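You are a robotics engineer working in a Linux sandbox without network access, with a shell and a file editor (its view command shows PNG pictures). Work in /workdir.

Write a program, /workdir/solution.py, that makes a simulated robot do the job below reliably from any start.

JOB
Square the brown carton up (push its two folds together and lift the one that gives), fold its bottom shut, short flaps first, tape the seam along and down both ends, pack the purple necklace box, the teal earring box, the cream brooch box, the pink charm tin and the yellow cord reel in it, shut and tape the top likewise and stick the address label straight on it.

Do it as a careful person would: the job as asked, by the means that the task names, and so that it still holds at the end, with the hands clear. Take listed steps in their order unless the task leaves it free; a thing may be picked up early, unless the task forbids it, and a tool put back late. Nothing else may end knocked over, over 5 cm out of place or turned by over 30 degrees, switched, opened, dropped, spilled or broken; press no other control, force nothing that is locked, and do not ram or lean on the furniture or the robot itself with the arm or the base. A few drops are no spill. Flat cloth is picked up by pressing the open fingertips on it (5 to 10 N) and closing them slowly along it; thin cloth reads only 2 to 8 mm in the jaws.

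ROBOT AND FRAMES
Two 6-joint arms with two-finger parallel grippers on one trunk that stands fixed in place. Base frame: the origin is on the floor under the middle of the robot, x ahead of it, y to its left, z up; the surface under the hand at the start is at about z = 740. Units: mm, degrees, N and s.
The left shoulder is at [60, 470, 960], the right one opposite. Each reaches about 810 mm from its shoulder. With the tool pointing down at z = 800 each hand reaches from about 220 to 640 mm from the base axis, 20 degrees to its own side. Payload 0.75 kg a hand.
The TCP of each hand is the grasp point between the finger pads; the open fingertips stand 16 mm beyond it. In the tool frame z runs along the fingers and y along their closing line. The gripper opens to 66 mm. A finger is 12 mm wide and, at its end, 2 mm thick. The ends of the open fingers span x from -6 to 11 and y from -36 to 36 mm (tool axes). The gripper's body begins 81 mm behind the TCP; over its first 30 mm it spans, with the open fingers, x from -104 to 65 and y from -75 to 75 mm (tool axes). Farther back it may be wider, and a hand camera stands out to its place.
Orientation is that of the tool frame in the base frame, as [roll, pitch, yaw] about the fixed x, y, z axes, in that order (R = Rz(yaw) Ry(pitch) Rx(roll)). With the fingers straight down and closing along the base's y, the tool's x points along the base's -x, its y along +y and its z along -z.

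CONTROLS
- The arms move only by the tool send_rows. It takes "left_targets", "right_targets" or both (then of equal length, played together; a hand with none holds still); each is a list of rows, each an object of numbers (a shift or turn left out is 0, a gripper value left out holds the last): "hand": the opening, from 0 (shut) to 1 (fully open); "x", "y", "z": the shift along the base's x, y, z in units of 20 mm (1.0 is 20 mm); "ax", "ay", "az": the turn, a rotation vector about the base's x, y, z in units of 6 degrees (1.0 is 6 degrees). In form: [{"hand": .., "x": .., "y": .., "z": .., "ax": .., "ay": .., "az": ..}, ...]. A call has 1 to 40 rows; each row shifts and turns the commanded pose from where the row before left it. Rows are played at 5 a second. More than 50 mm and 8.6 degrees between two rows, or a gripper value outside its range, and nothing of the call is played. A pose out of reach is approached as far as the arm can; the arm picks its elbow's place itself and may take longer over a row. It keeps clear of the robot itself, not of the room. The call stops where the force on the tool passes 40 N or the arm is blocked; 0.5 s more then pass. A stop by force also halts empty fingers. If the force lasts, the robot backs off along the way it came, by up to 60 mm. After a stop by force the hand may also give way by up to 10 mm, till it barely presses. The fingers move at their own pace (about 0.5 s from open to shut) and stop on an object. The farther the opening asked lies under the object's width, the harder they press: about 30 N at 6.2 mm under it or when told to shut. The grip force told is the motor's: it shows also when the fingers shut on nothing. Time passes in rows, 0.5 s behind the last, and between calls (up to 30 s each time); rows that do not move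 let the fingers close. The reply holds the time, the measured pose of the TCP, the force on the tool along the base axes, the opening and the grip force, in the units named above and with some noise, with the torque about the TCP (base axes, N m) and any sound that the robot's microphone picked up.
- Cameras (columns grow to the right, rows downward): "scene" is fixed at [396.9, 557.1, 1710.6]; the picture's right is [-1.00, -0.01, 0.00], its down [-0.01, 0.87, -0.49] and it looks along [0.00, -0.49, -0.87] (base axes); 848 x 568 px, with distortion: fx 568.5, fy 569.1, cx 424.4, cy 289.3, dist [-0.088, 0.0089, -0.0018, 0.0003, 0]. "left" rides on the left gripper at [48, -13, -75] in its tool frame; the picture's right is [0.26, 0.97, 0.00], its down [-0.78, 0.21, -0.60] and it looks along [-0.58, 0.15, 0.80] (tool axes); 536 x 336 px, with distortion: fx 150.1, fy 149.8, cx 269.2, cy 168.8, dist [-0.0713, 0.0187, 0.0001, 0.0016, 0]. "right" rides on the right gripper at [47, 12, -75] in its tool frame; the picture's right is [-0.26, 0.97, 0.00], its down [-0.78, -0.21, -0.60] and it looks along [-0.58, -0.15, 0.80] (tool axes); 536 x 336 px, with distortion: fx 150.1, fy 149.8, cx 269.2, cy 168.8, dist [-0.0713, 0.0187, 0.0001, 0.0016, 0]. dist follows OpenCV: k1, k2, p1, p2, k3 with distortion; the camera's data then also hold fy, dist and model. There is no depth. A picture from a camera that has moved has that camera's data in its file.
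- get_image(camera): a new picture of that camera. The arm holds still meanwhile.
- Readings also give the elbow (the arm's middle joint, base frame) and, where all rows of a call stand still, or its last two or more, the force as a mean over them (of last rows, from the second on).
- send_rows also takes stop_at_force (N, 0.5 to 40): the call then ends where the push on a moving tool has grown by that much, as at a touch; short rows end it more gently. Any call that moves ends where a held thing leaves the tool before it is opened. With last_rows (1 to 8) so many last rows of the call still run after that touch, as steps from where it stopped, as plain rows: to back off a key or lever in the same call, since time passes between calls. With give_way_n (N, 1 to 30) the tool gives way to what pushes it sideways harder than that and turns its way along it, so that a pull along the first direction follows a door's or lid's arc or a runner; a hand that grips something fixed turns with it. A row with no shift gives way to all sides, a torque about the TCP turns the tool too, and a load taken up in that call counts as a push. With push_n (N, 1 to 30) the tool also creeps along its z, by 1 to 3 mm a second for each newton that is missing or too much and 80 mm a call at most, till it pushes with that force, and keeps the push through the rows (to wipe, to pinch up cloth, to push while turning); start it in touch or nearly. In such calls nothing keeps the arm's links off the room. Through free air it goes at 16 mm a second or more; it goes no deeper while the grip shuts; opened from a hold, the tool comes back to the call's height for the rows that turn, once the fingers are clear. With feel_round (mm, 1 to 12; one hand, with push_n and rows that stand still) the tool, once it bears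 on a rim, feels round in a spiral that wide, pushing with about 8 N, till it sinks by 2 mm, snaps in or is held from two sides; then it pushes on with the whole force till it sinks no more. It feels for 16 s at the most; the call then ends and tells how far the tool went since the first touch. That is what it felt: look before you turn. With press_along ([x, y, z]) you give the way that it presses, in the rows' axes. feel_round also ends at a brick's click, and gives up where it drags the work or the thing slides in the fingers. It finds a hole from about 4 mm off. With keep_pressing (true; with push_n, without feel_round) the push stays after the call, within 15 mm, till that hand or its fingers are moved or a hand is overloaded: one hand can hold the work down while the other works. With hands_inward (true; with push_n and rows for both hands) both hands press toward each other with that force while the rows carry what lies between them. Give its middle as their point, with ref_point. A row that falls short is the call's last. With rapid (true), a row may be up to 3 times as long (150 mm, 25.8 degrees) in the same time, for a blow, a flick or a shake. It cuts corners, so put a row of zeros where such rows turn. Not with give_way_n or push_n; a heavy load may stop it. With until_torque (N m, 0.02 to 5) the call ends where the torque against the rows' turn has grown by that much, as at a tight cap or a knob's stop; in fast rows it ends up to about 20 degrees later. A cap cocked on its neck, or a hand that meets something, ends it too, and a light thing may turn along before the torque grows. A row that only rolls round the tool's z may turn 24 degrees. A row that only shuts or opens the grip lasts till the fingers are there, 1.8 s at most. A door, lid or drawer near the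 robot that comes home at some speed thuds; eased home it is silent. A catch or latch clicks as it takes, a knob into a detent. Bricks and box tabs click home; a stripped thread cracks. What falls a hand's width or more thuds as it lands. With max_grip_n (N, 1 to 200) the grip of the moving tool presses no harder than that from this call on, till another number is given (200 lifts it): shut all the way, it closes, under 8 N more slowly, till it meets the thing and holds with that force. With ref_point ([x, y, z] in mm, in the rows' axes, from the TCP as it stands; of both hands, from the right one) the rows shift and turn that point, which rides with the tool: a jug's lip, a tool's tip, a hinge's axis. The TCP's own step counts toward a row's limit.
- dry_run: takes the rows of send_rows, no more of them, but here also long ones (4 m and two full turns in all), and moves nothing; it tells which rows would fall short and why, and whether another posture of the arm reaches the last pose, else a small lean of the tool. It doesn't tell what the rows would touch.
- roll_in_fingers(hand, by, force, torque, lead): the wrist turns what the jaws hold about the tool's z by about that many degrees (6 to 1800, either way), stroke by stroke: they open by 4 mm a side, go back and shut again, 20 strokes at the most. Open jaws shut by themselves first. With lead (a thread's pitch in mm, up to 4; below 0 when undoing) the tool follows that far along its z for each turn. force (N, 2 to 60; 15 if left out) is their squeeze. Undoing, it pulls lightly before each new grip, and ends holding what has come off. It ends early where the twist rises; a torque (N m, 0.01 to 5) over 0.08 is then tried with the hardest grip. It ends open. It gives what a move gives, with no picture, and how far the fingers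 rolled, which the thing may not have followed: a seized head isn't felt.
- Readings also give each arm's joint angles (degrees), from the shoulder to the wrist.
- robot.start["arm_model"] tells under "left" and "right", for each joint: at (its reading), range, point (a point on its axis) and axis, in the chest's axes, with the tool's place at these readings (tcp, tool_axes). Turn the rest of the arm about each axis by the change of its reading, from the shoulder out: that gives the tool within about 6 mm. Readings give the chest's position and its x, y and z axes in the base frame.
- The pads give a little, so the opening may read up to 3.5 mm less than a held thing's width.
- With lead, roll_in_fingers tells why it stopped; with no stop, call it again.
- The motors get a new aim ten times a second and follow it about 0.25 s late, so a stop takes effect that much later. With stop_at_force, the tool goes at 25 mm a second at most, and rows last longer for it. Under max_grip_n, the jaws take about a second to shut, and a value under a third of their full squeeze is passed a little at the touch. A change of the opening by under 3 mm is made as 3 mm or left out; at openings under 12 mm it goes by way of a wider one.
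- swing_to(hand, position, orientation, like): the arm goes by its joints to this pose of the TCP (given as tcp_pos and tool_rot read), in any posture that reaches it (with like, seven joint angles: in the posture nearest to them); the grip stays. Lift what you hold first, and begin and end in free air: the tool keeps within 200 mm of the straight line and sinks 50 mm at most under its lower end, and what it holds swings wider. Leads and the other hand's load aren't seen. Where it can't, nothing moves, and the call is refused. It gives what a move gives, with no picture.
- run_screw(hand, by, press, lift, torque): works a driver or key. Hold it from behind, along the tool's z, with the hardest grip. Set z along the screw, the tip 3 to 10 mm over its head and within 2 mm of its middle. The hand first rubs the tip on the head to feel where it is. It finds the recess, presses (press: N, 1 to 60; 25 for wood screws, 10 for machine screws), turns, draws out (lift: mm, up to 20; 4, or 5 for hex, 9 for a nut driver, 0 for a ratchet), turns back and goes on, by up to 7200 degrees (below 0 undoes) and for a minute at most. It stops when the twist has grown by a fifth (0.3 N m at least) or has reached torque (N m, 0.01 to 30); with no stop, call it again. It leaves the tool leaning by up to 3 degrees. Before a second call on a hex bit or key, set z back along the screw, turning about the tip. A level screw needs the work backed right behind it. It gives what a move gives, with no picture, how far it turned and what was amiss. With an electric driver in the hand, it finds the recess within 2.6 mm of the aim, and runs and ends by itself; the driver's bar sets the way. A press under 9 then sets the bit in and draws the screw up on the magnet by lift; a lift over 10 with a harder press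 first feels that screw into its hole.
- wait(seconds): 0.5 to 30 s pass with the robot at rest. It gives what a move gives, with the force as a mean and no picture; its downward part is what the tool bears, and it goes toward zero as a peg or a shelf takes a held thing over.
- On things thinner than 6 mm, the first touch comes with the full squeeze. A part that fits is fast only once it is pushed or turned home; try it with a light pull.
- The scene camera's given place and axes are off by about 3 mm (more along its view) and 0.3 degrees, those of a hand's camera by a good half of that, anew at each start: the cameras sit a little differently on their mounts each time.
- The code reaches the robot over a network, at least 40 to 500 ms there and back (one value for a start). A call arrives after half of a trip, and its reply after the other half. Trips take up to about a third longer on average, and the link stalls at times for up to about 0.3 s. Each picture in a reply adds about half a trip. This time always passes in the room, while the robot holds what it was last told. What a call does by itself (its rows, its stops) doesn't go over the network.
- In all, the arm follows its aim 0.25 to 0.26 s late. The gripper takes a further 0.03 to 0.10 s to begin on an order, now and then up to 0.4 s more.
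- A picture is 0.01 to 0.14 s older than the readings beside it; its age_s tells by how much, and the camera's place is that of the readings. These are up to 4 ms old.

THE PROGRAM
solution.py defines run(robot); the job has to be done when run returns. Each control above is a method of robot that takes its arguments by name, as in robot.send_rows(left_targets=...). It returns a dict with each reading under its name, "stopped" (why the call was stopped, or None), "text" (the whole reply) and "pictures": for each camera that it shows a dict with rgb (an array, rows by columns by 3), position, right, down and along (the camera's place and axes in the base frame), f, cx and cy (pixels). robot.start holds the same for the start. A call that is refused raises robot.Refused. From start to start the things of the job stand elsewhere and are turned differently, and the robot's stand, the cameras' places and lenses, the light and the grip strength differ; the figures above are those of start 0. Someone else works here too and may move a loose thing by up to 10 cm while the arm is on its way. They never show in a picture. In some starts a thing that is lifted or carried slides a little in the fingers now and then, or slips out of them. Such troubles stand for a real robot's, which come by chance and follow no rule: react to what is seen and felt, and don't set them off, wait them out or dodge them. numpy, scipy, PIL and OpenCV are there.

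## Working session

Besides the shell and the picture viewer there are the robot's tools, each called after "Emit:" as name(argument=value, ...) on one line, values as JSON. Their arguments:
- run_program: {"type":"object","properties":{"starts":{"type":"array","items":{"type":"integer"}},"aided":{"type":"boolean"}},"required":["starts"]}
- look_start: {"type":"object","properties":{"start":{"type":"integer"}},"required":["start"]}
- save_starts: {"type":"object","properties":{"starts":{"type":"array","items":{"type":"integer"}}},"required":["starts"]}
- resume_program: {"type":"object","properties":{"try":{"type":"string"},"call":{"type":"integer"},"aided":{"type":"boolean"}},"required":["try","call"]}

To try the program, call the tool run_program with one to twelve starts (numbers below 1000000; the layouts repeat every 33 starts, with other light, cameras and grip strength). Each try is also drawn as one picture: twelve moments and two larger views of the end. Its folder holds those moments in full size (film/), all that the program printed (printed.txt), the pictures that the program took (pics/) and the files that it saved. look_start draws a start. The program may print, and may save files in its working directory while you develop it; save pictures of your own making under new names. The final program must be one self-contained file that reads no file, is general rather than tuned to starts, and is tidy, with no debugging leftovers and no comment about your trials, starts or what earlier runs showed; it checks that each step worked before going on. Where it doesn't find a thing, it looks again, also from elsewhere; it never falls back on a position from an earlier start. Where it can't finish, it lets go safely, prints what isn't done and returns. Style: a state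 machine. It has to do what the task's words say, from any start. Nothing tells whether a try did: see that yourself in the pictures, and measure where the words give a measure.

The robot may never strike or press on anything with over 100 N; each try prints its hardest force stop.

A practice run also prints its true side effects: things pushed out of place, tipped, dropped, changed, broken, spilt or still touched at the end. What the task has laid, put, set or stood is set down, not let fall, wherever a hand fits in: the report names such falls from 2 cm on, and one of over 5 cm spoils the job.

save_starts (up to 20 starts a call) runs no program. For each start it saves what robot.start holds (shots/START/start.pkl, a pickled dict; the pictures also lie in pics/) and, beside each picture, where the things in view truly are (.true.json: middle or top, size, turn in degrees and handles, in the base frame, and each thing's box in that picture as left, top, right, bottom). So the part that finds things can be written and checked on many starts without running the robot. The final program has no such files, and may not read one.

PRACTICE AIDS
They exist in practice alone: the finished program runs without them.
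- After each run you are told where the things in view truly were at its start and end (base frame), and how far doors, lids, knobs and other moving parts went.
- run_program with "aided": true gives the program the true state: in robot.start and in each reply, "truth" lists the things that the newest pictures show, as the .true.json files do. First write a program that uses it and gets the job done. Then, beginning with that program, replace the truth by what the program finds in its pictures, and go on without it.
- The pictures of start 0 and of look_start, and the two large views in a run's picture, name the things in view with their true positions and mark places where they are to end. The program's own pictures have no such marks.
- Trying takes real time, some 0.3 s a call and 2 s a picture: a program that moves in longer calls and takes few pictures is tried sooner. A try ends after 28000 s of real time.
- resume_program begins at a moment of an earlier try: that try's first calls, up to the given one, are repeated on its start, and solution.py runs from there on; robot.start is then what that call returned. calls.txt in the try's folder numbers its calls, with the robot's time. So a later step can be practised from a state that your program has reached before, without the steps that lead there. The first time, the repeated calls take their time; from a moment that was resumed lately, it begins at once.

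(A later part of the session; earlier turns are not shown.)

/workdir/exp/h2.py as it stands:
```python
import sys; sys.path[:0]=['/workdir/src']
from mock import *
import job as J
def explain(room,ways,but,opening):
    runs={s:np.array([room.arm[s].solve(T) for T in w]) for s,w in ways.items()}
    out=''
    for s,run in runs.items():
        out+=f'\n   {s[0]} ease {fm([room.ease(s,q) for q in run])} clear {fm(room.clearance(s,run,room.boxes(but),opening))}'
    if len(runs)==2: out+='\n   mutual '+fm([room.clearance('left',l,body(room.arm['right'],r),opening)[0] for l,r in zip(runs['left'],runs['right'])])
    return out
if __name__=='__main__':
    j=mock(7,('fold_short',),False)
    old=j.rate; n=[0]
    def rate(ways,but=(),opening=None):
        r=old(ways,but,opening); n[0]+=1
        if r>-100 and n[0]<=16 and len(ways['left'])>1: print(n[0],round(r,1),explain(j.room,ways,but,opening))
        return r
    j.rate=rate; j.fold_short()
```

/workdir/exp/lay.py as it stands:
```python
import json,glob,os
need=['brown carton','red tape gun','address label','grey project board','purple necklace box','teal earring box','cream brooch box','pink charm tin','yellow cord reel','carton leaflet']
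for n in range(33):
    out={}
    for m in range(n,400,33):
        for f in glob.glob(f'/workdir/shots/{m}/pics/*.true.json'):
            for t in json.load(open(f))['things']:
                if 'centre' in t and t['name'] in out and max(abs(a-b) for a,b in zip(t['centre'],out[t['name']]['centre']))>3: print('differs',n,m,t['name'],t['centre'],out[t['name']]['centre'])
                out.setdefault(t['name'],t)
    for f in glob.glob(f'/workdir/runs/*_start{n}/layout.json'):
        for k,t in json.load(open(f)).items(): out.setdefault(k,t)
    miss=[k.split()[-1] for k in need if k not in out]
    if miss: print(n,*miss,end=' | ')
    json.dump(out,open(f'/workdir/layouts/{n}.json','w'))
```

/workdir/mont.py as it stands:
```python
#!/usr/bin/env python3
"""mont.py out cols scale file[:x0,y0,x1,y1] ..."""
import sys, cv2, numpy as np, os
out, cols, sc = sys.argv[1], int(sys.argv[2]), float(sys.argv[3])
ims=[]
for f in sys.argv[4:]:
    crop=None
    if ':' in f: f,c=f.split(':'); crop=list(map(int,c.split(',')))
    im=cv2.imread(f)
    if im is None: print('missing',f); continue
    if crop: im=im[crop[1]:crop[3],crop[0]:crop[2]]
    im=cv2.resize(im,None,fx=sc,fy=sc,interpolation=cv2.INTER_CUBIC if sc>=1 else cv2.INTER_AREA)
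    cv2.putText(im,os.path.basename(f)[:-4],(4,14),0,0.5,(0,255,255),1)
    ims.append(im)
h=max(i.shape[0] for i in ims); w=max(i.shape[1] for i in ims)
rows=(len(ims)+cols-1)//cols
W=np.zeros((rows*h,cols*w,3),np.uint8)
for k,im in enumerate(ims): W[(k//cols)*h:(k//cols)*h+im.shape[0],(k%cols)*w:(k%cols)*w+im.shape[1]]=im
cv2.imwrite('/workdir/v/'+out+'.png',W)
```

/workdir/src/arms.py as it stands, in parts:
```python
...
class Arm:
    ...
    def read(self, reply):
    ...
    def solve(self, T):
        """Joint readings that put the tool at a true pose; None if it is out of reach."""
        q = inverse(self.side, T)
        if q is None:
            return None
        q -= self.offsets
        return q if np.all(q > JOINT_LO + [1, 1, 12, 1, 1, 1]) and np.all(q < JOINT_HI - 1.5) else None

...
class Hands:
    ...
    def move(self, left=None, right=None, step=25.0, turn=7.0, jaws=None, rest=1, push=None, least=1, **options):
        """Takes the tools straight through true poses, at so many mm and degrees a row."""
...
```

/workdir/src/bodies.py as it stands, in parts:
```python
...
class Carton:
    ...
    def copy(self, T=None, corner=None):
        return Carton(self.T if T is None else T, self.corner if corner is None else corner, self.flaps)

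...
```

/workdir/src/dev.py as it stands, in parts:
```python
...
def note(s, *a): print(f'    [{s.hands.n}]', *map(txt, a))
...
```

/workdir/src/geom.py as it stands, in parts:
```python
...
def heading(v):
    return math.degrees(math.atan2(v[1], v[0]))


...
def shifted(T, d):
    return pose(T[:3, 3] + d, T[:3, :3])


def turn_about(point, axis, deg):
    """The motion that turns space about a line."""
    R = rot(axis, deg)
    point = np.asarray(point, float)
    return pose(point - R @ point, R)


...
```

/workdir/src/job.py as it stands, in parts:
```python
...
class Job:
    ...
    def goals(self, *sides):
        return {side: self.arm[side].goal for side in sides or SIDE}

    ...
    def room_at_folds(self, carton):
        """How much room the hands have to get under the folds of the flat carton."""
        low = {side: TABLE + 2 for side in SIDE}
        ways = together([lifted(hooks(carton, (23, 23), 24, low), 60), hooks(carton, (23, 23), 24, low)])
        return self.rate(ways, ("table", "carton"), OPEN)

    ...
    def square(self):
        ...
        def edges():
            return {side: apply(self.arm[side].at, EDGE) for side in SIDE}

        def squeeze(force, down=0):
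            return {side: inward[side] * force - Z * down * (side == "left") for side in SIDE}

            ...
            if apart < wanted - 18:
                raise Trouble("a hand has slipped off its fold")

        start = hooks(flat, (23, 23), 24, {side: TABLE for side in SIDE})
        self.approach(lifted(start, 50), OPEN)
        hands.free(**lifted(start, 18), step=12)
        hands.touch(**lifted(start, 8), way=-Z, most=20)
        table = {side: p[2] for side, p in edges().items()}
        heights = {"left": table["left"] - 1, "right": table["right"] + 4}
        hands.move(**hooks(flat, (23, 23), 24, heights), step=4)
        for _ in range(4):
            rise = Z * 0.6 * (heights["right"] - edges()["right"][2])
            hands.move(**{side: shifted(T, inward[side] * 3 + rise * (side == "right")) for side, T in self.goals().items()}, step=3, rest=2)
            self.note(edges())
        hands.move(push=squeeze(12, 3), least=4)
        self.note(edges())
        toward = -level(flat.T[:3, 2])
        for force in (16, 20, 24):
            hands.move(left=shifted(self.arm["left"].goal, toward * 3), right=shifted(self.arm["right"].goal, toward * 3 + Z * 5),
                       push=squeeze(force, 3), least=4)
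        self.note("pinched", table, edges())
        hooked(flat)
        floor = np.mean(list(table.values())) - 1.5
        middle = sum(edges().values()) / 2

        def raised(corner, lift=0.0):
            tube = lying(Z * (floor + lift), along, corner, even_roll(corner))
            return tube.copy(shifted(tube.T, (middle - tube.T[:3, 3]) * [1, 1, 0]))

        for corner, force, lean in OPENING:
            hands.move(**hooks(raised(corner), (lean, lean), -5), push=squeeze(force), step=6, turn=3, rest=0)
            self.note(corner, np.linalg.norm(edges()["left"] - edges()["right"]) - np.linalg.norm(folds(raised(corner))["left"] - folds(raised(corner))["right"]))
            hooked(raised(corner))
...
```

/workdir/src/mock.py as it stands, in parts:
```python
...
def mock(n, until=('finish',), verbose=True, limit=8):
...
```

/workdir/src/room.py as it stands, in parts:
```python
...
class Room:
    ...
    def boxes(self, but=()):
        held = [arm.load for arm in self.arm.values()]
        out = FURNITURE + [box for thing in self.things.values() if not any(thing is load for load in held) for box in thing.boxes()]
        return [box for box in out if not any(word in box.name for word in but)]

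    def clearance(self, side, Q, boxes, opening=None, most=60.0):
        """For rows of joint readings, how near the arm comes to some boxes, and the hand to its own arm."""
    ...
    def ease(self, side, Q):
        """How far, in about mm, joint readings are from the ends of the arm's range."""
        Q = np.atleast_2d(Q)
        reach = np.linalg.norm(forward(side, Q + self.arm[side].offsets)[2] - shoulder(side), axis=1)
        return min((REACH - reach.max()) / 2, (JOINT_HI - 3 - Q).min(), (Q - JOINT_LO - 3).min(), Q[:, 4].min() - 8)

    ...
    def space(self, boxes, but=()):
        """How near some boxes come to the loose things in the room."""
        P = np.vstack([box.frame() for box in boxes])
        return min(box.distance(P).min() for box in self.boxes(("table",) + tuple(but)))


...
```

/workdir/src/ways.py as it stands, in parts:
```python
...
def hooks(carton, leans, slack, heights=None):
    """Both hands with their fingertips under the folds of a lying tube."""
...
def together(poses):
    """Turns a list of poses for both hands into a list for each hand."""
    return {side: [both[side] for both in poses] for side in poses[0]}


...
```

Emit:
run_program(starts=[0,13,7,1,2,3], aided=true)

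```text
start 0: the program ran to its end; ended at 1669 s after 829 calls; force stops 0; side effects: none; picture: runs/091_start0/film.png
truly, at the start (base frame, mm): brown carton middle [484.0, 89.0, 742.0], turned -87.0 degrees; purple necklace box middle [355.0, 327.0, 765.0], turned 92.0 degrees; teal earring box middle [459.0, 288.0, 767.0], turned 92.0 degrees; cream brooch box middle [451.0, 381.0, 766.0], turned 92.0 degrees; pink charm tin middle [558.0, 296.0, 768.0], turned 95.0 degrees; yellow cord reel middle [551.0, 390.0, 769.0], turned 95.0 degrees; address label middle [405.0, -452.0, 815.0], turned -93.0 degrees; brown carton back bottom flap middle [402.0, -65.0, 751.0], turned to 0.0 degrees (shut 90.0, open 0.0); brown carton back wall middle [491.0, -61.0, 751.0], turned to 178.0 degrees (shut 90.0, open 0.0); brown carton front bottom flap middle [396.0, 85.0, 742.0], turned to 0.0 degrees (shut 90.0, open 0.0); brown carton left bottom flap middle [398.0, 120.0, 748.0], turned to 0.0 degrees (shut 90.0, open 0.0); brown carton back top flap middle [580.0, -57.0, 751.0], turned to 0.0 degrees (shut 90.0, open 0.0); brown carton left wall middle [483.0, 124.0, 748.0], turned to 2.0 degrees (shut 90.0, open 0.0); red tape gun middle [450.0, -293.0, 769.0], turned -3.0 degrees; grey project board middle [460.0, 336.0, 745.0], turned 95.0 degrees; brown carton front top flap middle [573.0, 92.0, 742.0], turned to 0.0 degrees (shut 90.0, open 0.0)
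truly, at the end (base frame, mm): brown carton middle [323.0, -97.0, 792.0], turned 143.0 degrees; address label middle [377.0, -15.0, 845.0], turned 51.0 degrees; brown carton front top flap middle [346.0, -67.0, 843.0], turned to 90.2 degrees (shut 90.0, open 0.0); brown carton right top flap middle [309.0, 12.0, 836.0], turned to 94.7 degrees (shut 90.0, open 0.0); brown carton back top flap middle [388.0, -1.0, 843.0], turned to 90.4 degrees (shut 90.0, open 0.0); brown carton left top flap middle [425.0, -80.0, 836.0], turned to 94.8 degrees (shut 90.0, open 0.0); brown carton right wall middle [278.0, 34.0, 792.0], turned to 87.5 degrees (shut 90.0, open 0.0); brown carton back wall middle [411.0, 29.0, 792.0], turned to 92.5 degrees (shut 90.0, open 0.0); red tape gun middle [458.0, -296.0, 769.0], turned -4.0 degrees; brown carton left wall middle [456.0, -102.0, 792.0], turned to 87.5 degrees (shut 90.0, open 0.0); label feeder middle [431.0, -453.0, 777.0], turned -93.0 degrees; grey project board middle [460.0, 336.0, 745.0], turned 95.0 degrees
truly, parts that move: brown carton back bottom flap turns from 90 (shut) to 0 (open) degrees: 0 at the start, -0.2 to 90.5 on the way, 90.3 at the end; brown carton back wall turns from 90 (shut) to 0 (open) degrees: 178 at the start, 45 to 178 on the way, 92.5 at the end; brown carton front bottom flap turns from 90 (shut) to 0 (open) degrees: 0 at the start, 0 to 90.5 on the way, 90.1 at the end; brown carton left bottom flap turns from 90 (shut) to 0 (open) degrees: 0 at the start, -0.2 to 160.9 on the way, 89.7 at the end; brown carton back top flap turns from 90 (shut) to 0 (open) degrees: 0 at the start, -112.6 to 90.5 on the way, 90.4 at the end; brown carton left wall turns from 90 (shut) to 0 (open) degrees: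 2 at the start, 2 to 135 on the way, 87.5 at the end; brown carton front top flap turns from 90 (shut) to 0 (open) degrees: 0 at the start, -113.7 to 90.4 on the way, 90.2 at the end; brown carton left top flap turns from 90 (shut) to 0 (open) degrees: 0 at the start, 0 to 158.1 on the way, 94.8 at the end
finish [-1, 1] 5

start 13: the program ran to its end; ended at 1662 s after 801 calls; force stops 0; side effects: none; picture: runs/091_start13/film.png
truly, at the start (base frame, mm): brown carton middle [424.0, 11.0, 742.0], turned -93.0 degrees; purple necklace box middle [709.0, 307.0, 765.0], turned -75.0 degrees; brown carton inside top [380.0, 13.0, 818.0], turned -93.0 degrees; teal earring box middle [599.0, 322.0, 767.0], turned -75.0 degrees; cream brooch box middle [628.0, 233.0, 766.0], turned -75.0 degrees; pink charm tin middle [504.0, 292.0, 768.0], turned -72.0 degrees; yellow cord reel middle [533.0, 202.0, 769.0], turned -72.0 degrees; address label middle [393.0, -562.0, 815.0], turned -56.0 degrees; brown carton back bottom flap middle [328.0, -135.0, 751.0], turned to 0.0 degrees (shut 90.0, open 0.0); brown carton front bottom flap middle [336.0, 15.0, 742.0], turned to 0.0 degrees (shut 90.0, open 0.0); brown carton back wall middle [417.0, -139.0, 751.0], turned to 178.0 degrees (shut 90.0, open 0.0); brown carton left bottom flap middle [341.0, 50.0, 748.0], turned to 0.0 degrees (shut 90.0, open 0.0); brown carton left wall middle [426.0, 46.0, 748.0], turned to 2.0 degrees (shut 90.0, open 0.0); brown carton back top flap middle [505.0, -144.0, 751.0], turned to 0.0 degrees (shut 90.0, open 0.0); brown carton front top flap middle [513.0, 6.0, 742.0], turned to 0.0 degrees (shut 90.0, open 0.0); brown carton left top flap middle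 [511.0, 41.0, 748.0], turned to 0.0 degrees (shut 90.0, open 0.0)
truly, at the end (base frame, mm): brown carton middle [330.0, -93.0, 792.0], turned 145.0 degrees; address label middle [395.0, -13.0, 845.0], turned 58.0 degrees; brown carton right top flap middle [312.0, 15.0, 835.0], turned to 95.7 degrees (shut 90.0, open 0.0); brown carton front top flap middle [352.0, -62.0, 843.0], turned to 90.3 degrees (shut 90.0, open 0.0); brown carton back top flap middle [391.0, 5.0, 843.0], turned to 90.5 degrees (shut 90.0, open 0.0); brown carton left top flap middle [431.0, -72.0, 836.0], turned to 94.5 degrees (shut 90.0, open 0.0); brown carton right wall middle [279.0, 35.0, 792.0], turned to 87.4 degrees (shut 90.0, open 0.0); brown carton back wall middle [412.0, 36.0, 792.0], turned to 92.6 degrees (shut 90.0, open 0.0); red tape gun middle [441.0, -338.0, 769.0], turned 7.0 degrees; brown carton left wall middle [463.0, -92.0, 792.0], turned to 87.4 degrees (shut 90.0, open 0.0); label feeder middle [416.0, -548.0, 777.0], turned -55.0 degrees
truly, parts that move: brown carton back bottom flap turns from 90 (shut) to 0 (open) degrees: 0 at the start, 0 to 90.5 on the way, 90.2 at the end; brown carton front bottom flap turns from 90 (shut) to 0 (open) degrees: 0 at the start, -0.1 to 90.5 on the way, 90.1 at the end; brown carton back wall turns from 90 (shut) to 0 (open) degrees: 178 at the start, 45 to 178 on the way, 92.6 at the end; brown carton left bottom flap turns from 90 (shut) to 0 (open) degrees: 0 at the start, -0.4 to 160.4 on the way, 89.7 at the end; brown carton left wall turns from 90 (shut) to 0 (open) degrees: 2 at the start, 2 to 135 on the way, 87.4 at the end; brown carton back top flap turns from 90 (shut) to 0 (open) degrees: 0 at the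 start, -115.2 to 90.5 on the way, 90.5 at the end; brown carton front top flap turns from 90 (shut) to 0 (open) degrees: 0 at the start, -116.5 to 90.5 on the way, 90.3 at the end; brown carton left top flap turns from 90 (shut) to 0 (open) degrees: 0 at the start, 0 to 157.8 on the way, 94.5 at the end
finish [-1, 1] 5

start 7: the program ran to its end; ended at 1621 s after 795 calls; force stops 0; side effects: none; picture: runs/091_start7/film.png
truly, at the start (base frame, mm): brown carton middle [456.0, 14.0, 742.0], turned -82.0 degrees; purple necklace box middle [607.0, 267.0, 765.0], turned -132.0 degrees; brown carton inside top [412.0, 8.0, 818.0], turned -82.0 degrees; teal earring box middle [559.0, 368.0, 767.0], turned -132.0 degrees; cream brooch box middle [500.0, 295.0, 766.0], turned -132.0 degrees; pink charm tin middle [481.0, 430.0, 768.0], turned -129.0 degrees; yellow cord reel middle [422.0, 357.0, 769.0], turned -129.0 degrees; address label middle [376.0, -467.0, 815.0], turned -104.0 degrees; brown carton back bottom flap middle [389.0, -146.0, 751.0], turned to 0.0 degrees (shut 90.0, open 0.0); brown carton front bottom flap middle [368.0, 2.0, 742.0], turned to 0.0 degrees (shut 90.0, open 0.0); brown carton back wall middle [477.0, -134.0, 751.0], turned to 178.0 degrees (shut 90.0, open 0.0); brown carton left bottom flap middle [368.0, 38.0, 748.0], turned to 0.0 degrees (shut 90.0, open 0.0); grey project board middle [525.0, 333.0, 745.0], turned -129.0 degrees; brown carton left wall middle [452.0, 49.0, 748.0], turned to 2.0 degrees (shut 90.0, open 0.0); red tape gun middle [425.0, -317.0, 769.0], turned -1.0 degrees; brown carton back top flap middle [565.0, -122.0, 751.0], turned to 0.0 degrees (shut 90.0, open 0.0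)
truly, at the end (base frame, mm): brown carton middle [330.0, -93.0, 792.0], turned 146.0 degrees; cream brooch box middle [520.0, 279.0, 766.0], turned -131.0 degrees; address label middle [394.0, -10.0, 845.0], turned 58.0 degrees; brown carton right top flap middle [311.0, 15.0, 835.0], turned to 95.6 degrees (shut 90.0, open 0.0); brown carton front top flap middle [352.0, -62.0, 843.0], turned to 90.3 degrees (shut 90.0, open 0.0); brown carton back top flap middle [390.0, 5.0, 843.0], turned to 90.4 degrees (shut 90.0, open 0.0); brown carton left top flap middle [431.0, -71.0, 836.0], turned to 95.1 degrees (shut 90.0, open 0.0); brown carton right wall middle [278.0, 35.0, 792.0], turned to 87.5 degrees (shut 90.0, open 0.0); brown carton back wall middle [411.0, 37.0, 792.0], turned to 92.5 degrees (shut 90.0, open 0.0); red tape gun middle [436.0, -319.0, 769.0], turned -2.0 degrees; brown carton left wall middle [463.0, -91.0, 792.0], turned to 87.5 degrees (shut 90.0, open 0.0); label feeder middle [403.0, -474.0, 777.0], turned -104.0 degrees; grey project board middle [525.0, 333.0, 745.0], turned -129.0 degrees
truly, parts that move: brown carton back bottom flap turns from 90 (shut) to 0 (open) degrees: 0 at the start, -0.8 to 90.4 on the way, 90.1 at the end; brown carton front bottom flap turns from 90 (shut) to 0 (open) degrees: 0 at the start, -0.2 to 90.5 on the way, 90 at the end; brown carton back wall turns from 90 (shut) to 0 (open) degrees: 178 at the start, 45 to 178 on the way, 92.5 at the end; brown carton left bottom flap turns from 90 (shut) to 0 (open) degrees: 0 at the start, 0 to 159.4 on the way, 89.7 at the end; brown carton left wall turns from 90 (shut) to 0 (open) degrees: 2 at the start, 2 to 135 on the way, 87.5 at the end; brown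 carton back top flap turns from 90 (shut) to 0 (open) degrees: 0 at the start, -113.9 to 90.5 on the way, 90.4 at the end; brown carton left top flap turns from 90 (shut) to 0 (open) degrees: 0 at the start, -0.3 to 158.9 on the way, 95.1 at the end; brown carton front top flap turns from 90 (shut) to 0 (open) degrees: 0 at the start, -117.7 to 90.5 on the way, 90.3 at the end
finish [-1, 1] 5

start 1: the program ran to its end; ended at 1740 s after 876 calls; force stops 1, the hardest at 40 N; side effects: none; picture: runs/091_start1/film.png
truly, at the start (base frame, mm): brown carton middle [412.0, 28.0, 742.0], turned -78.0 degrees; purple necklace box middle [630.0, 438.0, 765.0], turned -27.0 degrees; brown carton inside top [368.0, 19.0, 818.0], turned -78.0 degrees; teal earring box middle [545.0, 366.0, 767.0], turned -27.0 degrees; cream brooch box middle [630.0, 327.0, 766.0], turned -27.0 degrees; pink charm tin middle [504.0, 275.0, 768.0], turned -24.0 degrees; yellow cord reel middle [589.0, 236.0, 769.0], turned -24.0 degrees; address label middle [353.0, -465.0, 815.0], turned -112.0 degrees; brown carton back bottom flap middle [355.0, -136.0, 751.0], turned to 0.0 degrees (shut 90.0, open 0.0); brown carton front bottom flap middle [325.0, 10.0, 742.0], turned to 0.0 degrees (shut 90.0, open 0.0); brown carton left bottom flap middle [321.0, 46.0, 748.0], turned to 0.0 degrees (shut 90.0, open 0.0); brown carton back wall middle [442.0, -118.0, 751.0], turned to 178.0 degrees (shut 90.0, open 0.0); brown carton left wall middle [405.0, 63.0, 748.0], turned to 2.0 degrees (shut 90.0, open 0.0); brown carton back top flap middle [529.0, -101.0, 751.0], turned to 0.0 degrees (shut 90.0, open 0.0); brown carton front top flap middle [499.0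, 46.0, 742.0], turned to 0.0 degrees (shut 90.0, open 0.0); brown carton left top flap middle [488.0, 80.0, 748.0], turned to 0.0 degrees (shut 90.0, open 0.0)
truly, at the end (base frame, mm): brown carton middle [325.0, -96.0, 792.0], turned 143.0 degrees; address label middle [366.0, -18.0, 845.0], turned 55.0 degrees; brown carton right top flap middle [310.0, 12.0, 835.0], turned to 96.0 degrees (shut 90.0, open 0.0); brown carton front top flap middle [348.0, -66.0, 843.0], turned to 90.2 degrees (shut 90.0, open 0.0); brown carton back top flap middle [389.0, 0.0, 843.0], turned to 90.5 degrees (shut 90.0, open 0.0); brown carton left top flap middle [427.0, -78.0, 836.0], turned to 94.9 degrees (shut 90.0, open 0.0); brown carton right wall middle [279.0, 34.0, 792.0], turned to 87.5 degrees (shut 90.0, open 0.0); brown carton back wall middle [412.0, 30.0, 792.0], turned to 92.5 degrees (shut 90.0, open 0.0); brown carton left wall middle [459.0, -100.0, 792.0], turned to 87.5 degrees (shut 90.0, open 0.0); label feeder middle [377.0, -475.0, 777.0], turned -112.0 degrees; red tape gun middle [497.0, -319.0, 769.0], turned -2.0 degrees
truly, parts that move: brown carton back bottom flap turns from 90 (shut) to 0 (open) degrees: 0 at the start, -1.5 to 90.5 on the way, 90.1 at the end; brown carton front bottom flap turns from 90 (shut) to 0 (open) degrees: 0 at the start, -0.1 to 90.4 on the way, 90 at the end; brown carton left bottom flap turns from 90 (shut) to 0 (open) degrees: 0 at the start, 0 to 155.5 on the way, 89.7 at the end; brown carton back wall turns from 90 (shut) to 0 (open) degrees: 178 at the start, 45 to 178 on the way, 92.5 at the end; brown carton left wall turns from 90 (shut) to 0 (open) degrees: 2 at the start, 2 to 135 on the way,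 87.5 at the end; brown carton back top flap turns from 90 (shut) to 0 (open) degrees: 0 at the start, -118.7 to 90.5 on the way, 90.5 at the end; brown carton front top flap turns from 90 (shut) to 0 (open) degrees: 0 at the start, -117.4 to 90.4 on the way, 90.2 at the end; brown carton left top flap turns from 90 (shut) to 0 (open) degrees: 0 at the start, -0.2 to 158.7 on the way, 94.9 at the end
finish [-1, 1] 5

start 2: the program ran to its end; ended at 318 s after 228 calls; force stops 0; side effects: none; picture: runs/091_start2/film.png
truly, at the start (base frame, mm): brown carton middle [468.0, 55.0, 742.0], turned -91.0 degrees; purple necklace box middle [375.0, 452.0, 765.0], turned 1.0 degrees; brown carton inside top [423.0, 57.0, 818.0], turned -91.0 degrees; teal earring box middle [335.0, 348.0, 767.0], turned 1.0 degrees; cream brooch box middle [429.0, 355.0, 766.0], turned 1.0 degrees; pink charm tin middle [342.0, 249.0, 768.0], turned 4.0 degrees; yellow cord reel middle [436.0, 256.0, 769.0], turned 4.0 degrees; address label middle [331.0, -503.0, 815.0], turned -92.0 degrees; brown carton back bottom flap middle [375.0, -92.0, 751.0], turned to 0.0 degrees (shut 90.0, open 0.0); grey project board middle [383.0, 347.0, 745.0], turned 4.0 degrees; brown carton back wall middle [464.0, -94.0, 751.0], turned to 178.0 degrees (shut 90.0, open 0.0); brown carton front bottom flap middle [379.0, 58.0, 742.0], turned to 0.0 degrees (shut 90.0, open 0.0); brown carton left bottom flap middle [384.0, 93.0, 748.0], turned to 0.0 degrees (shut 90.0, open 0.0); brown carton left wall middle [469.0, 91.0, 748.0], turned to 2.0 degrees (shut 90.0, open 0.0); brown carton back top flap middle [553.0, -97.0, 751.0], turned to 0.0 degrees (shut 90.0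, open 0.0); brown carton front top flap middle [557.0, 53.0, 742.0], turned to 0.0 degrees (shut 90.0, open 0.0)
truly, at the end (base frame, mm): brown carton middle [410.0, 46.0, 742.0], turned -111.0 degrees; purple necklace box middle [375.0, 452.0, 765.0], turned 1.0 degrees; brown carton inside top [368.0, 62.0, 818.0], turned -111.0 degrees; teal earring box middle [335.0, 348.0, 767.0], turned 1.0 degrees; cream brooch box middle [429.0, 355.0, 766.0], turned 1.0 degrees; pink charm tin middle [342.0, 249.0, 768.0], turned 4.0 degrees; yellow cord reel middle [436.0, 256.0, 769.0], turned 4.0 degrees; address label middle [331.0, -503.0, 815.0], turned -92.0 degrees; brown carton left bottom flap middle [343.0, 109.0, 748.0], turned to 0.1 degrees (shut 90.0, open 0.0); red tape gun middle [450.0, -310.0, 769.0], turned 6.0 degrees; brown carton front bottom flap middle [327.0, 78.0, 742.0], turned to 0.1 degrees (shut 90.0, open 0.0); brown carton left wall middle [422.0, 79.0, 748.0], turned to 2.0 degrees (shut 90.0, open 0.0); grey project board middle [383.0, 347.0, 745.0], turned 4.0 degrees; brown carton back wall middle [357.0, -94.0, 751.0], turned to 178.0 degrees (shut 90.0, open 0.0); brown carton back top flap middle [440.0, -125.0, 751.0], turned to 0.3 degrees (shut 90.0, open 0.0); label feeder middle [357.0, -504.0, 777.0], turned -92.0 degrees
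truly, parts that move: brown carton back bottom flap turns from 90 (shut) to 0 (open) degrees: 0 at the start, 0 to 0.2 on the way, 0.2 at the end; brown carton back wall turns from 90 (shut) to 0 (open) degrees: 178 at the start, 177.9 to 178 on the way, 178 at the end; brown carton front bottom flap turns from 90 (shut) to 0 (open) degrees: 0 at the start, 0 to 0.1 on the way, 0.1 at the end; brown carton left bottom flap turns from 90 (shut) to 0 (open) degrees: 0 at the start, 0 to 0.1 on the way, 0.1 at the end; brown carton left wall turns from 90 (shut) to 0 (open) degrees: 2 at the start, 2 to 2.2 on the way, 2 at the end; brown carton back top flap turns from 90 (shut) to 0 (open) degrees: 0 at the start, 0 to 0.3 on the way, 0.3 at the end; brown carton front top flap turns from 90 (shut) to 0 (open) degrees: 0 at the start, 0 to 0.3 on the way, 0.2 at the end; brown carton left top flap turns from 90 (shut) to 0 (open) degrees: 0 at the start, 0 to 0.1 on the way, 0.1 at the end
give_up [] 0

start 3: the program ran to its end; ended at 201 s after 110 calls; force stops 0; side effects: none; picture: runs/091_start3/film.png
truly, at the start (base frame, mm): brown carton middle [419.0, 63.0, 742.0], turned -73.0 degrees; purple necklace box middle [416.0, 331.0, 765.0], turned 111.0 degrees; brown carton inside top [377.0, 50.0, 818.0], turned -73.0 degrees; teal earring box middle [527.0, 328.0, 767.0], turned 111.0 degrees; cream brooch box middle [489.0, 414.0, 766.0], turned 111.0 degrees; pink charm tin middle [619.0, 368.0, 768.0], turned 114.0 degrees; yellow cord reel middle [581.0, 454.0, 769.0], turned 114.0 degrees; address label middle [367.0, -423.0, 815.0], turned -120.0 degrees; brown carton left bottom flap middle [328.0, 73.0, 748.0],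 turned to 0.0 degrees (shut 90.0, open 0.0); brown carton front bottom flap middle [334.0, 38.0, 742.0], turned to 0.0 degrees (shut 90.0, open 0.0); brown carton back bottom flap middle [377.0, -106.0, 751.0], turned to 0.0 degrees (shut 90.0, open 0.0); brown carton left wall middle [409.0, 97.0, 748.0], turned to 2.0 degrees (shut 90.0, open 0.0); brown carton back wall middle [462.0, -80.0, 751.0], turned to 178.0 degrees (shut 90.0, open 0.0); brown carton left top flap middle [491.0, 121.0, 748.0], turned to 0.0 degrees (shut 90.0, open 0.0); brown carton front top flap middle [505.0, 89.0, 742.0], turned to 0.0 degrees (shut 90.0, open 0.0); grey project board middle [512.0, 374.0, 745.0], turned 114.0 degrees
truly, at the end (base frame, mm): brown carton middle [412.0, 96.0, 742.0], turned -101.0 degrees; purple necklace box middle [416.0, 331.0, 765.0], turned 111.0 degrees; brown carton inside top [368.0, 104.0, 818.0], turned -101.0 degrees; teal earring box middle [527.0, 328.0, 767.0], turned 111.0 degrees; cream brooch box middle [489.0, 414.0, 766.0], turned 111.0 degrees; pink charm tin middle [619.0, 368.0, 768.0], turned 114.0 degrees; yellow cord reel middle [581.0, 454.0, 769.0], turned 114.0 degrees; address label middle [367.0, -423.0, 815.0], turned -120.0 degrees; brown carton left bottom flap middle [335.0, 146.0, 748.0], turned to 0.0 degrees (shut 90.0, open 0.0); red tape gun middle [475.0, -246.0, 769.0], turned -12.0 degrees; brown carton left wall middle [418.0, 130.0, 748.0], turned to 2.0 degrees (shut 90.0, open 0.0); brown carton front bottom flap middle [325.0, 112.0, 742.0], turned to 0.0 degrees (shut 90.0, open 0.0); brown carton back wall middle [384.0, -51.0, 751.0], turned to 178.0 degrees (shut 90.0, open 0.0); brown carton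 back bottom flap middle [297.0, -35.0, 751.0], turned to 0.0 degrees (shut 90.0, open 0.0); brown carton back top flap middle [471.0, -68.0, 751.0], turned to 0.0 degrees (shut 90.0, open 0.0); label feeder middle [390.0, -436.0, 777.0], turned -120.0 degrees
truly, parts that move: brown carton left bottom flap turns from 90 (shut) to 0 (open) degrees: 0 at the start, 0 to 0 on the way, 0 at the end; brown carton front bottom flap turns from 90 (shut) to 0 (open) degrees: 0 at the start, 0 to 0 on the way, 0 at the end; brown carton back bottom flap turns from 90 (shut) to 0 (open) degrees: 0 at the start, 0 to 0 on the way, 0 at the end; brown carton left wall turns from 90 (shut) to 0 (open) degrees: 2 at the start, 2 to 2 on the way, 2 at the end; brown carton back wall turns from 90 (shut) to 0 (open) degrees: 178 at the start, 178 to 178 on the way, 178 at the end; brown carton left top flap turns from 90 (shut) to 0 (open) degrees: 0 at the start, 0 to 0 on the way, 0 at the end; brown carton front top flap turns from 90 (shut) to 0 (open) degrees: 0 at the start, 0 to 0 on the way, 0 at the end; brown carton back top flap turns from 90 (shut) to 0 (open) degrees: 0 at the start, 0 to 0 on the way, 0 at the end
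give_up [] 0
```

```bash
cd /workdir
cd runs; echo == 2; grep -v "^    \[[0-9]*\] {l" 091_start2/log.txt | cut -c1-170 | sed -n 3,32p; echo == 3; cut -c1-150 091_start3/log.txt | sed -n 3,14p; echo == 7; grep -n -A7 "brooch box [0-9]" 091_start7/log.txt | cut -c1-170 | head -20; echo == 1; grep -A6 STOP 091_start1/log.txt | cut -c1-200
```

```text
== 2
    [48]  c=466,-19,746 x=0.03,1.00,0.00 z=1.00,-0.03,-0.00 th=2.0 B=0,0,0,-0 T=0,0,0,-0 off 0/0
[49] t=105 make_room
    [49] ((7, 0), (7, 0)) 13.9
    [54]  c=466,-19,746 x=0.03,1.00,-0.00 z=1.00,-0.03,-0.00 th=2.0 B=0,0,0,-0 T=0,0,0,-0 off 0/0
    [63]  c=388,-37,746 x=0.30,0.95,-0.00 z=0.95,-0.30,0.00 th=2.0 B=0,0,0,-0 T=0,0,-0,-0 off 9/2
[64] t=127 square
    [69]  c=388,-37,746 x=0.30,0.95,0.00 z=0.95,-0.30,-0.00 th=2.0 B=0,0,0,-0 T=0,0,-0,0 off 0/0
    [84] pinched {l:745.9 r:746.4} {l:421.9,116.5,755.9 r:324.9,-203.1,767.5}
square: a hand has slipped off its fold
[85] t=151 recover
    [93]  c=390,-20,746 x=0.31,0.95,0.00 z=0.95,-0.31,0.00 th=2.0 B=0,0,0,-0 T=0,0,0,-0 off 17/0
[94] t=161 make_room
    [94] ((7, 0), (7, 0)) 13.9
    [99]  c=390,-20,746 x=0.31,0.95,-0.00 z=0.95,-0.31,0.00 th=2.0 B=0,0,0,-0 T=0,0,0,-0 off 0/0
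    [108]  c=382,-38,746 x=0.35,0.94,-0.00 z=0.94,-0.35,0.00 th=2.0 B=0,0,0,-0 T=0,0,0,-0 off 3/1
[109] t=179 square
    [114]  c=382,-38,746 x=0.35,0.94,0.00 z=0.94,-0.35,-0.00 th=2.0 B=0,0,0,-0 T=0,0,0,-0 off 0/0
    [129] pinched {l:745.9 r:746.0} {l:415.8,105.6,755.4 r:306.2,-199.2,770.7}
square: a hand has slipped off its fold
[130] t=204 recover
    [138]  c=379,-29,746 x=0.36,0.93,0.00 z=0.93,-0.36,0.00 th=2.0 B=0,0,0,-0 T=0,0,0,-0 off 10/0
[139] t=213 make_room
    [139] ((7, 0), (7, 0)) 10.5
    [144]  c=379,-29,746 x=0.36,0.93,-0.00 z=0.93,-0.36,-0.00 th=2.0 B=0,0,0,-0 T=0,0,0,-0 off 0/0
    [153]  c=381,-37,746 x=0.35,0.94,-0.00 z=0.94,-0.35,0.00 th=2.0 B=0,0,0,-0 T=0,0,0,-0 off 3/1
[154] t=232 square
    [159]  c=381,-37,746 x=0.35,0.94,0.00 z=0.94,-0.35,-0.00 th=2.0 B=0,0,0,-0 T=0,0,0,-0 off 0/0
    [173] pinched {l:745.8 r:745.9} {l:421.4,115.3,755.5 r:306.9,-199.1,767.9}
square: a hand has slipped off its fold
[174] t=255 recover
== 3
    [48]  c=441,-8,746 x=-0.29,0.96,0.00 z=0.96,0.29,0.00 th=2.0 B=0,0,0,-0 T=0,0,0,0 off 0/0
[49] t=114 make_room
    [49] ((7, 0), (7, 0)) 16.8
    [54]  c=441,-9,746 x=-0.29,0.96,-0.00 z=0.96,0.29,-0.00 th=2.0 B=0,0,0,-0 T=0,0,0,0 off 0/0
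    [63]  c=403,15,746 x=0.15,0.99,-0.00 z=0.99,-0.15,0.00 th=2.0 B=0,0,0,-0 T=0,0,0,0 off 6/1
[64] t=137 make_room
    [64] ((7, 0), (7, 0)) 24.2
    [69]  c=403,15,746 x=0.15,0.99,-0.00 z=0.99,-0.15,0.00 th=2.0 B=0,0,0,-0 T=0,0,0,0 off 0/0
    [78]  c=383,27,746 x=0.20,0.98,-0.00 z=0.98,-0.20,0.00 th=2.0 B=0,0,0,-0 T=0,0,0,0 off 4/1
[79] t=158 make_room
    [79] ((7, 0), (7, 0)) 22.3
    [84]  c=383,27,746 x=0.20,0.98,-0.00 z=0.98,-0.20,-0.00 th=2.0 B=0,0,0,-0 T=0,0,0,0 off 0/0
== 7
122:    [435] brooch box 0 10 -1 7.0
123-  [440] picked | L p=503,298,841 e=1,1,-1 r=-0,-0,0 F=-3,1,-8 j=0
124-  [444] down | L p=331,15,786 e=0,1,0 r=-0,0,0 F=4,-3,5 j=0
125:    MOVED brooch box 326,12,758 520,279,766
126-    [449] brooch box -23.5,296.5,-78.4 -96.4
127-    [454]  c=371,22,792 x=0.82,-0.57,0.00 z=-0.00,-0.00,1.00 th=87.5 B=90,96,90,93 T=-70,-0,-68,0 off 0/0
128-[455] t=989 pack
129-    [459] charm tin 0 0 1 18.7
130-  [465] picked | L p=479,428,846 e=-2,-2,-1 r=0,0,-0 F=-3,-0,-10 j=46
131-  [470] down | L p=388,45,825 e=1,1,2 r=-0,-0,0 F=4,-4,5 j=46
132-    [475] charm tin 8.3,35.4,-50.4 90.6
== 1
    [276] STOP stopped in row 4 (right hand): the force on the tool passed its limit at 40 N (the reading
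tape_near_end: stopped in row 4 (right hand): the force on the tool passed its limit at 40 N (the readings are from after the stop); the commanded pose is now the measured one
[277] t=584 recover
[281] t=590 return_gun
    [282] heard: snap
    [289]  gun off -0,1,-1 -6,0,-6 roller 410,-119,-99 slant 100 axis 6,57 j=22
    [307]  c=365,-46,866 x=-0.82,0.57,0.00 z=-0.00,-0.00,-1.00 th=87.4 B=90,93,90,96 T=2,-0,1,1 off 3/0
```

```bash
cd /workdir/runs; grep "^    \[[0-9]*\] {l" 091_start2/log.txt | head -10; for s in 0 13 7 1; do echo == $s; grep -B2 -A3 pinched 091_start$s/log.txt | cut -c1-120; done
```

```text
    [77] {l:449.9,146.1,748.0 r:330.0,-222.1,751.2}
    [78] {l:449.3,143.0,749.1 r:330.6,-219.8,749.8}
    [79] {l:449.2,141.2,748.9 r:331.7,-217.6,750.3}
    [80] {l:449.0,140.0,748.6 r:332.8,-214.3,750.5}
    [81] {l:448.4,136.7,748.9 r:332.5,-212.0,749.9}
    [122] {l:451.4,141.8,748.3 r:313.7,-219.5,751.8}
    [123] {l:451.9,139.3,748.0 r:313.3,-217.9,748.1}
    [124] {l:450.1,136.9,748.7 r:314.5,-215.1,748.8}
    [125] {l:449.9,135.0,748.7 r:315.4,-211.9,749.5}
    [126] {l:448.8,132.2,748.9 r:316.5,-211.1,749.7}
== 0
    [80] {l:502.6,166.6,745.7 r:398.1,-189.3,747.3}
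    [81] {l:501.7,162.4,746.5 r:397.2,-187.7,747.2}
    [84] pinched {l:742.8 r:743.3} {l:475.7,136.9,753.7 r:388.9,-174.7,766.8}
square: a hand has slipped off its fold
[85] t=176 recover
    [93]  c=451,5,746 x=0.26,0.97,0.00 z=0.97,-0.26,0.00 th=2.0 B=0,0,0,-0 T=0,0,0,0 off 16/1
--
    [124] {l:510.5,174.2,743.2 r:385.0,-182.3,747.3}
    [125] {l:506.1,166.7,743.2 r:385.1,-181.2,747.1}
    [128] pinched {l:742.7 r:743.4} {l:496.3,167.5,743.3 r:375.5,-178.5,759.8}
    [129] 15 -1.3
    [130] 25 -1.5
    [131] 35 -1.2
== 13
    [82] {l:412.8,124.0,742.8 r:355.0,-245.0,745.5}
    [83] {l:412.4,121.5,742.8 r:355.5,-243.2,745.4}
    [86] pinched {l:742.6 r:743.8} {l:405.7,122.1,742.8 r:348.5,-241.1,760.5}
    [87] 15 -0.0
    [88] 25 1.4
    [89] 35 1.9
== 7
    [81] {l:389.9,202.3,743.8 r:378.2,-171.1,747.0}
    [82] {l:389.6,200.4,743.6 r:376.8,-169.1,746.9}
    [85] pinched {l:743.3 r:743.3} {l:383.2,200.0,744.5 r:367.1,-168.3,762.6}
    [86] 15 0.5
    [87] 25 1.9
    [88] 35 2.4
== 1
    [79] {l:353.8,184.1,746.8 r:411.9,-185.2,749.0}
    [80] {l:352.6,181.6,746.6 r:411.0,-183.6,748.7}
    [83] pinched {l:746.7 r:746.8} {l:348.9,180.1,746.4 r:401.9,-184.5,764.1}
    [84] 15 0.6
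    [85] 25 1.8
    [86] 35 2.5
```

```bash
cd /workdir; for s in 0 13 7 1; do ls runs/091_start$s/*_check.png | tail -2; done; python3 mont.py m 4 1.6 $(for s in 0 13 7 1; do ls runs/091_start$s/*_check.png | tail -2 | sed 's/$/:130,0,400,190/'; done); sed -n 119,122p runs/091_start7/log.txt | cut -c1-150; sed -n 430,441p runs/091_start7/calls.txt | tr '\n' ';'
```

```text
runs/091_start0/0827l_check.png
runs/091_start0/0828r_check.png
runs/091_start13/0799l_check.png
runs/091_start13/0800r_check.png
runs/091_start7/0793l_check.png
runs/091_start7/0794r_check.png
runs/091_start1/0874l_check.png
runs/091_start1/0875r_check.png
    [425] earring box -22.0,30.3,-82.4 -89.4
    [430]  c=371,22,792 x=0.82,-0.57,0.00 z=-0.00,-0.00,1.00 th=87.5 B=90,96,90,93 T=-70,-0,-68,0 off 0/0
[431] t=939 pack
    [435] brooch box 0 10 -1 7.0
430 937.5 s get_image;431 938.7 s send_rows;432 945.3 s send_rows;433 946.5 s wait;434 946.8 s get_image;435 947.2 s get_image;436 951.6 s send_rows;437 953.2 s send_rows;438 955.0 s send_rows;439 961.9 s send_rows;440 963.9 s send_rows;441 967.9 s send_rows;
```

View /workdir/v/m.png

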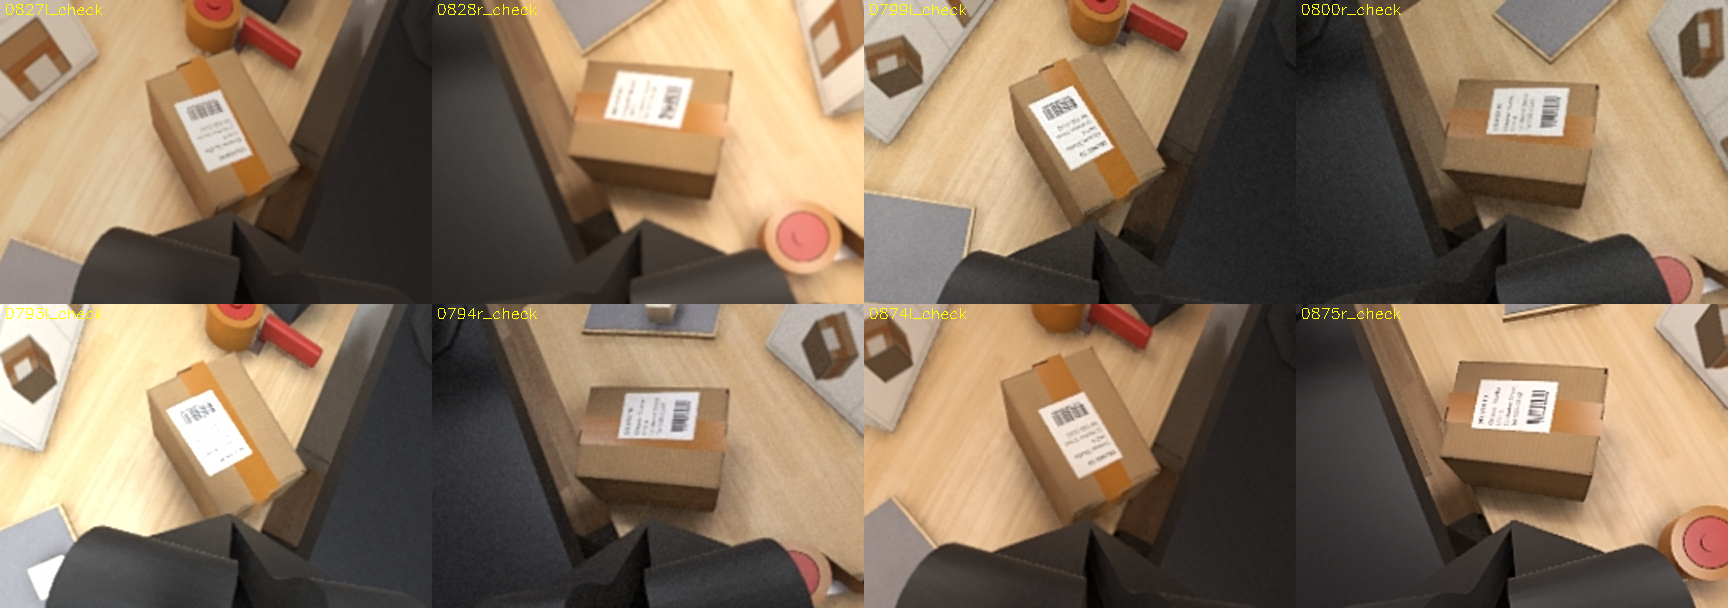

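```bash
cd /workdir; python3 exp/lay.py > /dev/null; python3 - <<'E'
s=open('/workdir/src/job.py').read()
a=s.index('        heights = {"left": table["left"] - 1'); b=s.index('        hands.move(push=squeeze(12, 3), least=4)')
s=s[:a]+'''        heights = {"left": table["left"] - 1, "right": table["right"] + 3.5}
        hands.move(right=hooks(flat, (23, 23), 24, heights)["right"], step=4)
        for _ in range(4):
            rise = {side: 0.6 * (heights[side] - p[2]) for side, p in edges().items()}
            hands.move(**{side: shifted(T, inward[side] * 3 + Z * rise[side]) for side, T in self.goals().items()}, step=3, rest=2)
            self.note(edges())
'''+s[b:]
s=s.replace('''        middle = sum(edges().values()) / 2
''','''        middle = sum(edges().values()) / 2
''')
open('/workdir/src/job.py','w').write(s)
E
cat > exp/h3.py <<'E'
from h2 import *
for n in eval(sys.argv[1]):
    j=mock(n,('make_room','square'),False); c=j.carton; th=j.things
    print(n,'gun',fm(th['gun'].T[:2,3]),'board',fm(th['board'].T[:2,3]),round(heading(th['board'].T[:3,0])))
    middle, yaw = c.T[:3, 3], heading(c.T[:3, 0]); out=[]
    for x in range(380,520,30):
        for y in range(-110,70,10):
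            for turn in range(50,131,10):
                m=c.copy(shifted(turn_about(middle, Z, turn - yaw) @ c.T, vec(x, y, middle[2]) - middle))
                sp=j.room.space(m.boxes(),('carton',))
                if sp>4: out.append((round(j.room_at_folds(m),1),round(sp),x,y,turn,m))
    out.sort(key=lambda a:-a[0]); print([o[:5] for o in out[:5]])
    m=out[0][5]; low={s:TABLE+2 for s in SIDE}; w=together([hooks(m,(23,23),24,low)])
    for s in SIDE:
        q=j.arm[s].solve(w[s][0]); print('   ',s,round(j.room.ease(s,q)),sorted({(round(j.room.clearance(s,q,[b],OPEN)[0]),b.name) for b in j.room.boxes(('table','carton'))})[:3])
E
cd exp; python3 h3.py "[3,2,1]"
```

```text
3 gun 475,-246 board 512,374 114
[(1.4, 14, 380, 30, 80), (-0.2, 9, 380, -20, 70), (-2.6, 23, 380, 20, 80), (-3.2, 14, 410, 20, 70), (-3.9, 12, 380, -10, 70)]
    left 31 [(1, 'board'), (10, 'necklace box'), (29, 'brooch box')]
    right 11 [(4, 'gun'), (28, 'label'), (37, 'feeder')]
2 gun 454,-294 board 383,347 4
[(4.9, 8, 380, -40, 70), (3.1, 8, 380, -30, 70), (2.6, 5, 380, -50, 70), (2.4, 8, 380, -40, 90), (1.4, 5, 470, -20, 70)]
    left 22 [(9, 'board'), (19, 'cord reel'), (42, 'charm tin')]
    right 5 [(9, 'gun'), (32, 'platform'), (57, 'feeder')]
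1 gun 493,-316 board 587,342 -24
[(17.7, 38, 380, -10, 90), (16.5, 47, 380, -20, 90), (15.3, 29, 380, 0, 90), (15.3, 11, 380, 20, 90), (15.0, 38, 410, -20, 80)]
    left 21 [(22, 'board'), (34, 'charm tin'), (60, 'brooch box')]
    right 21 [(18, 'gun'), (25, 'feeder'), (29, 'gun')]
```

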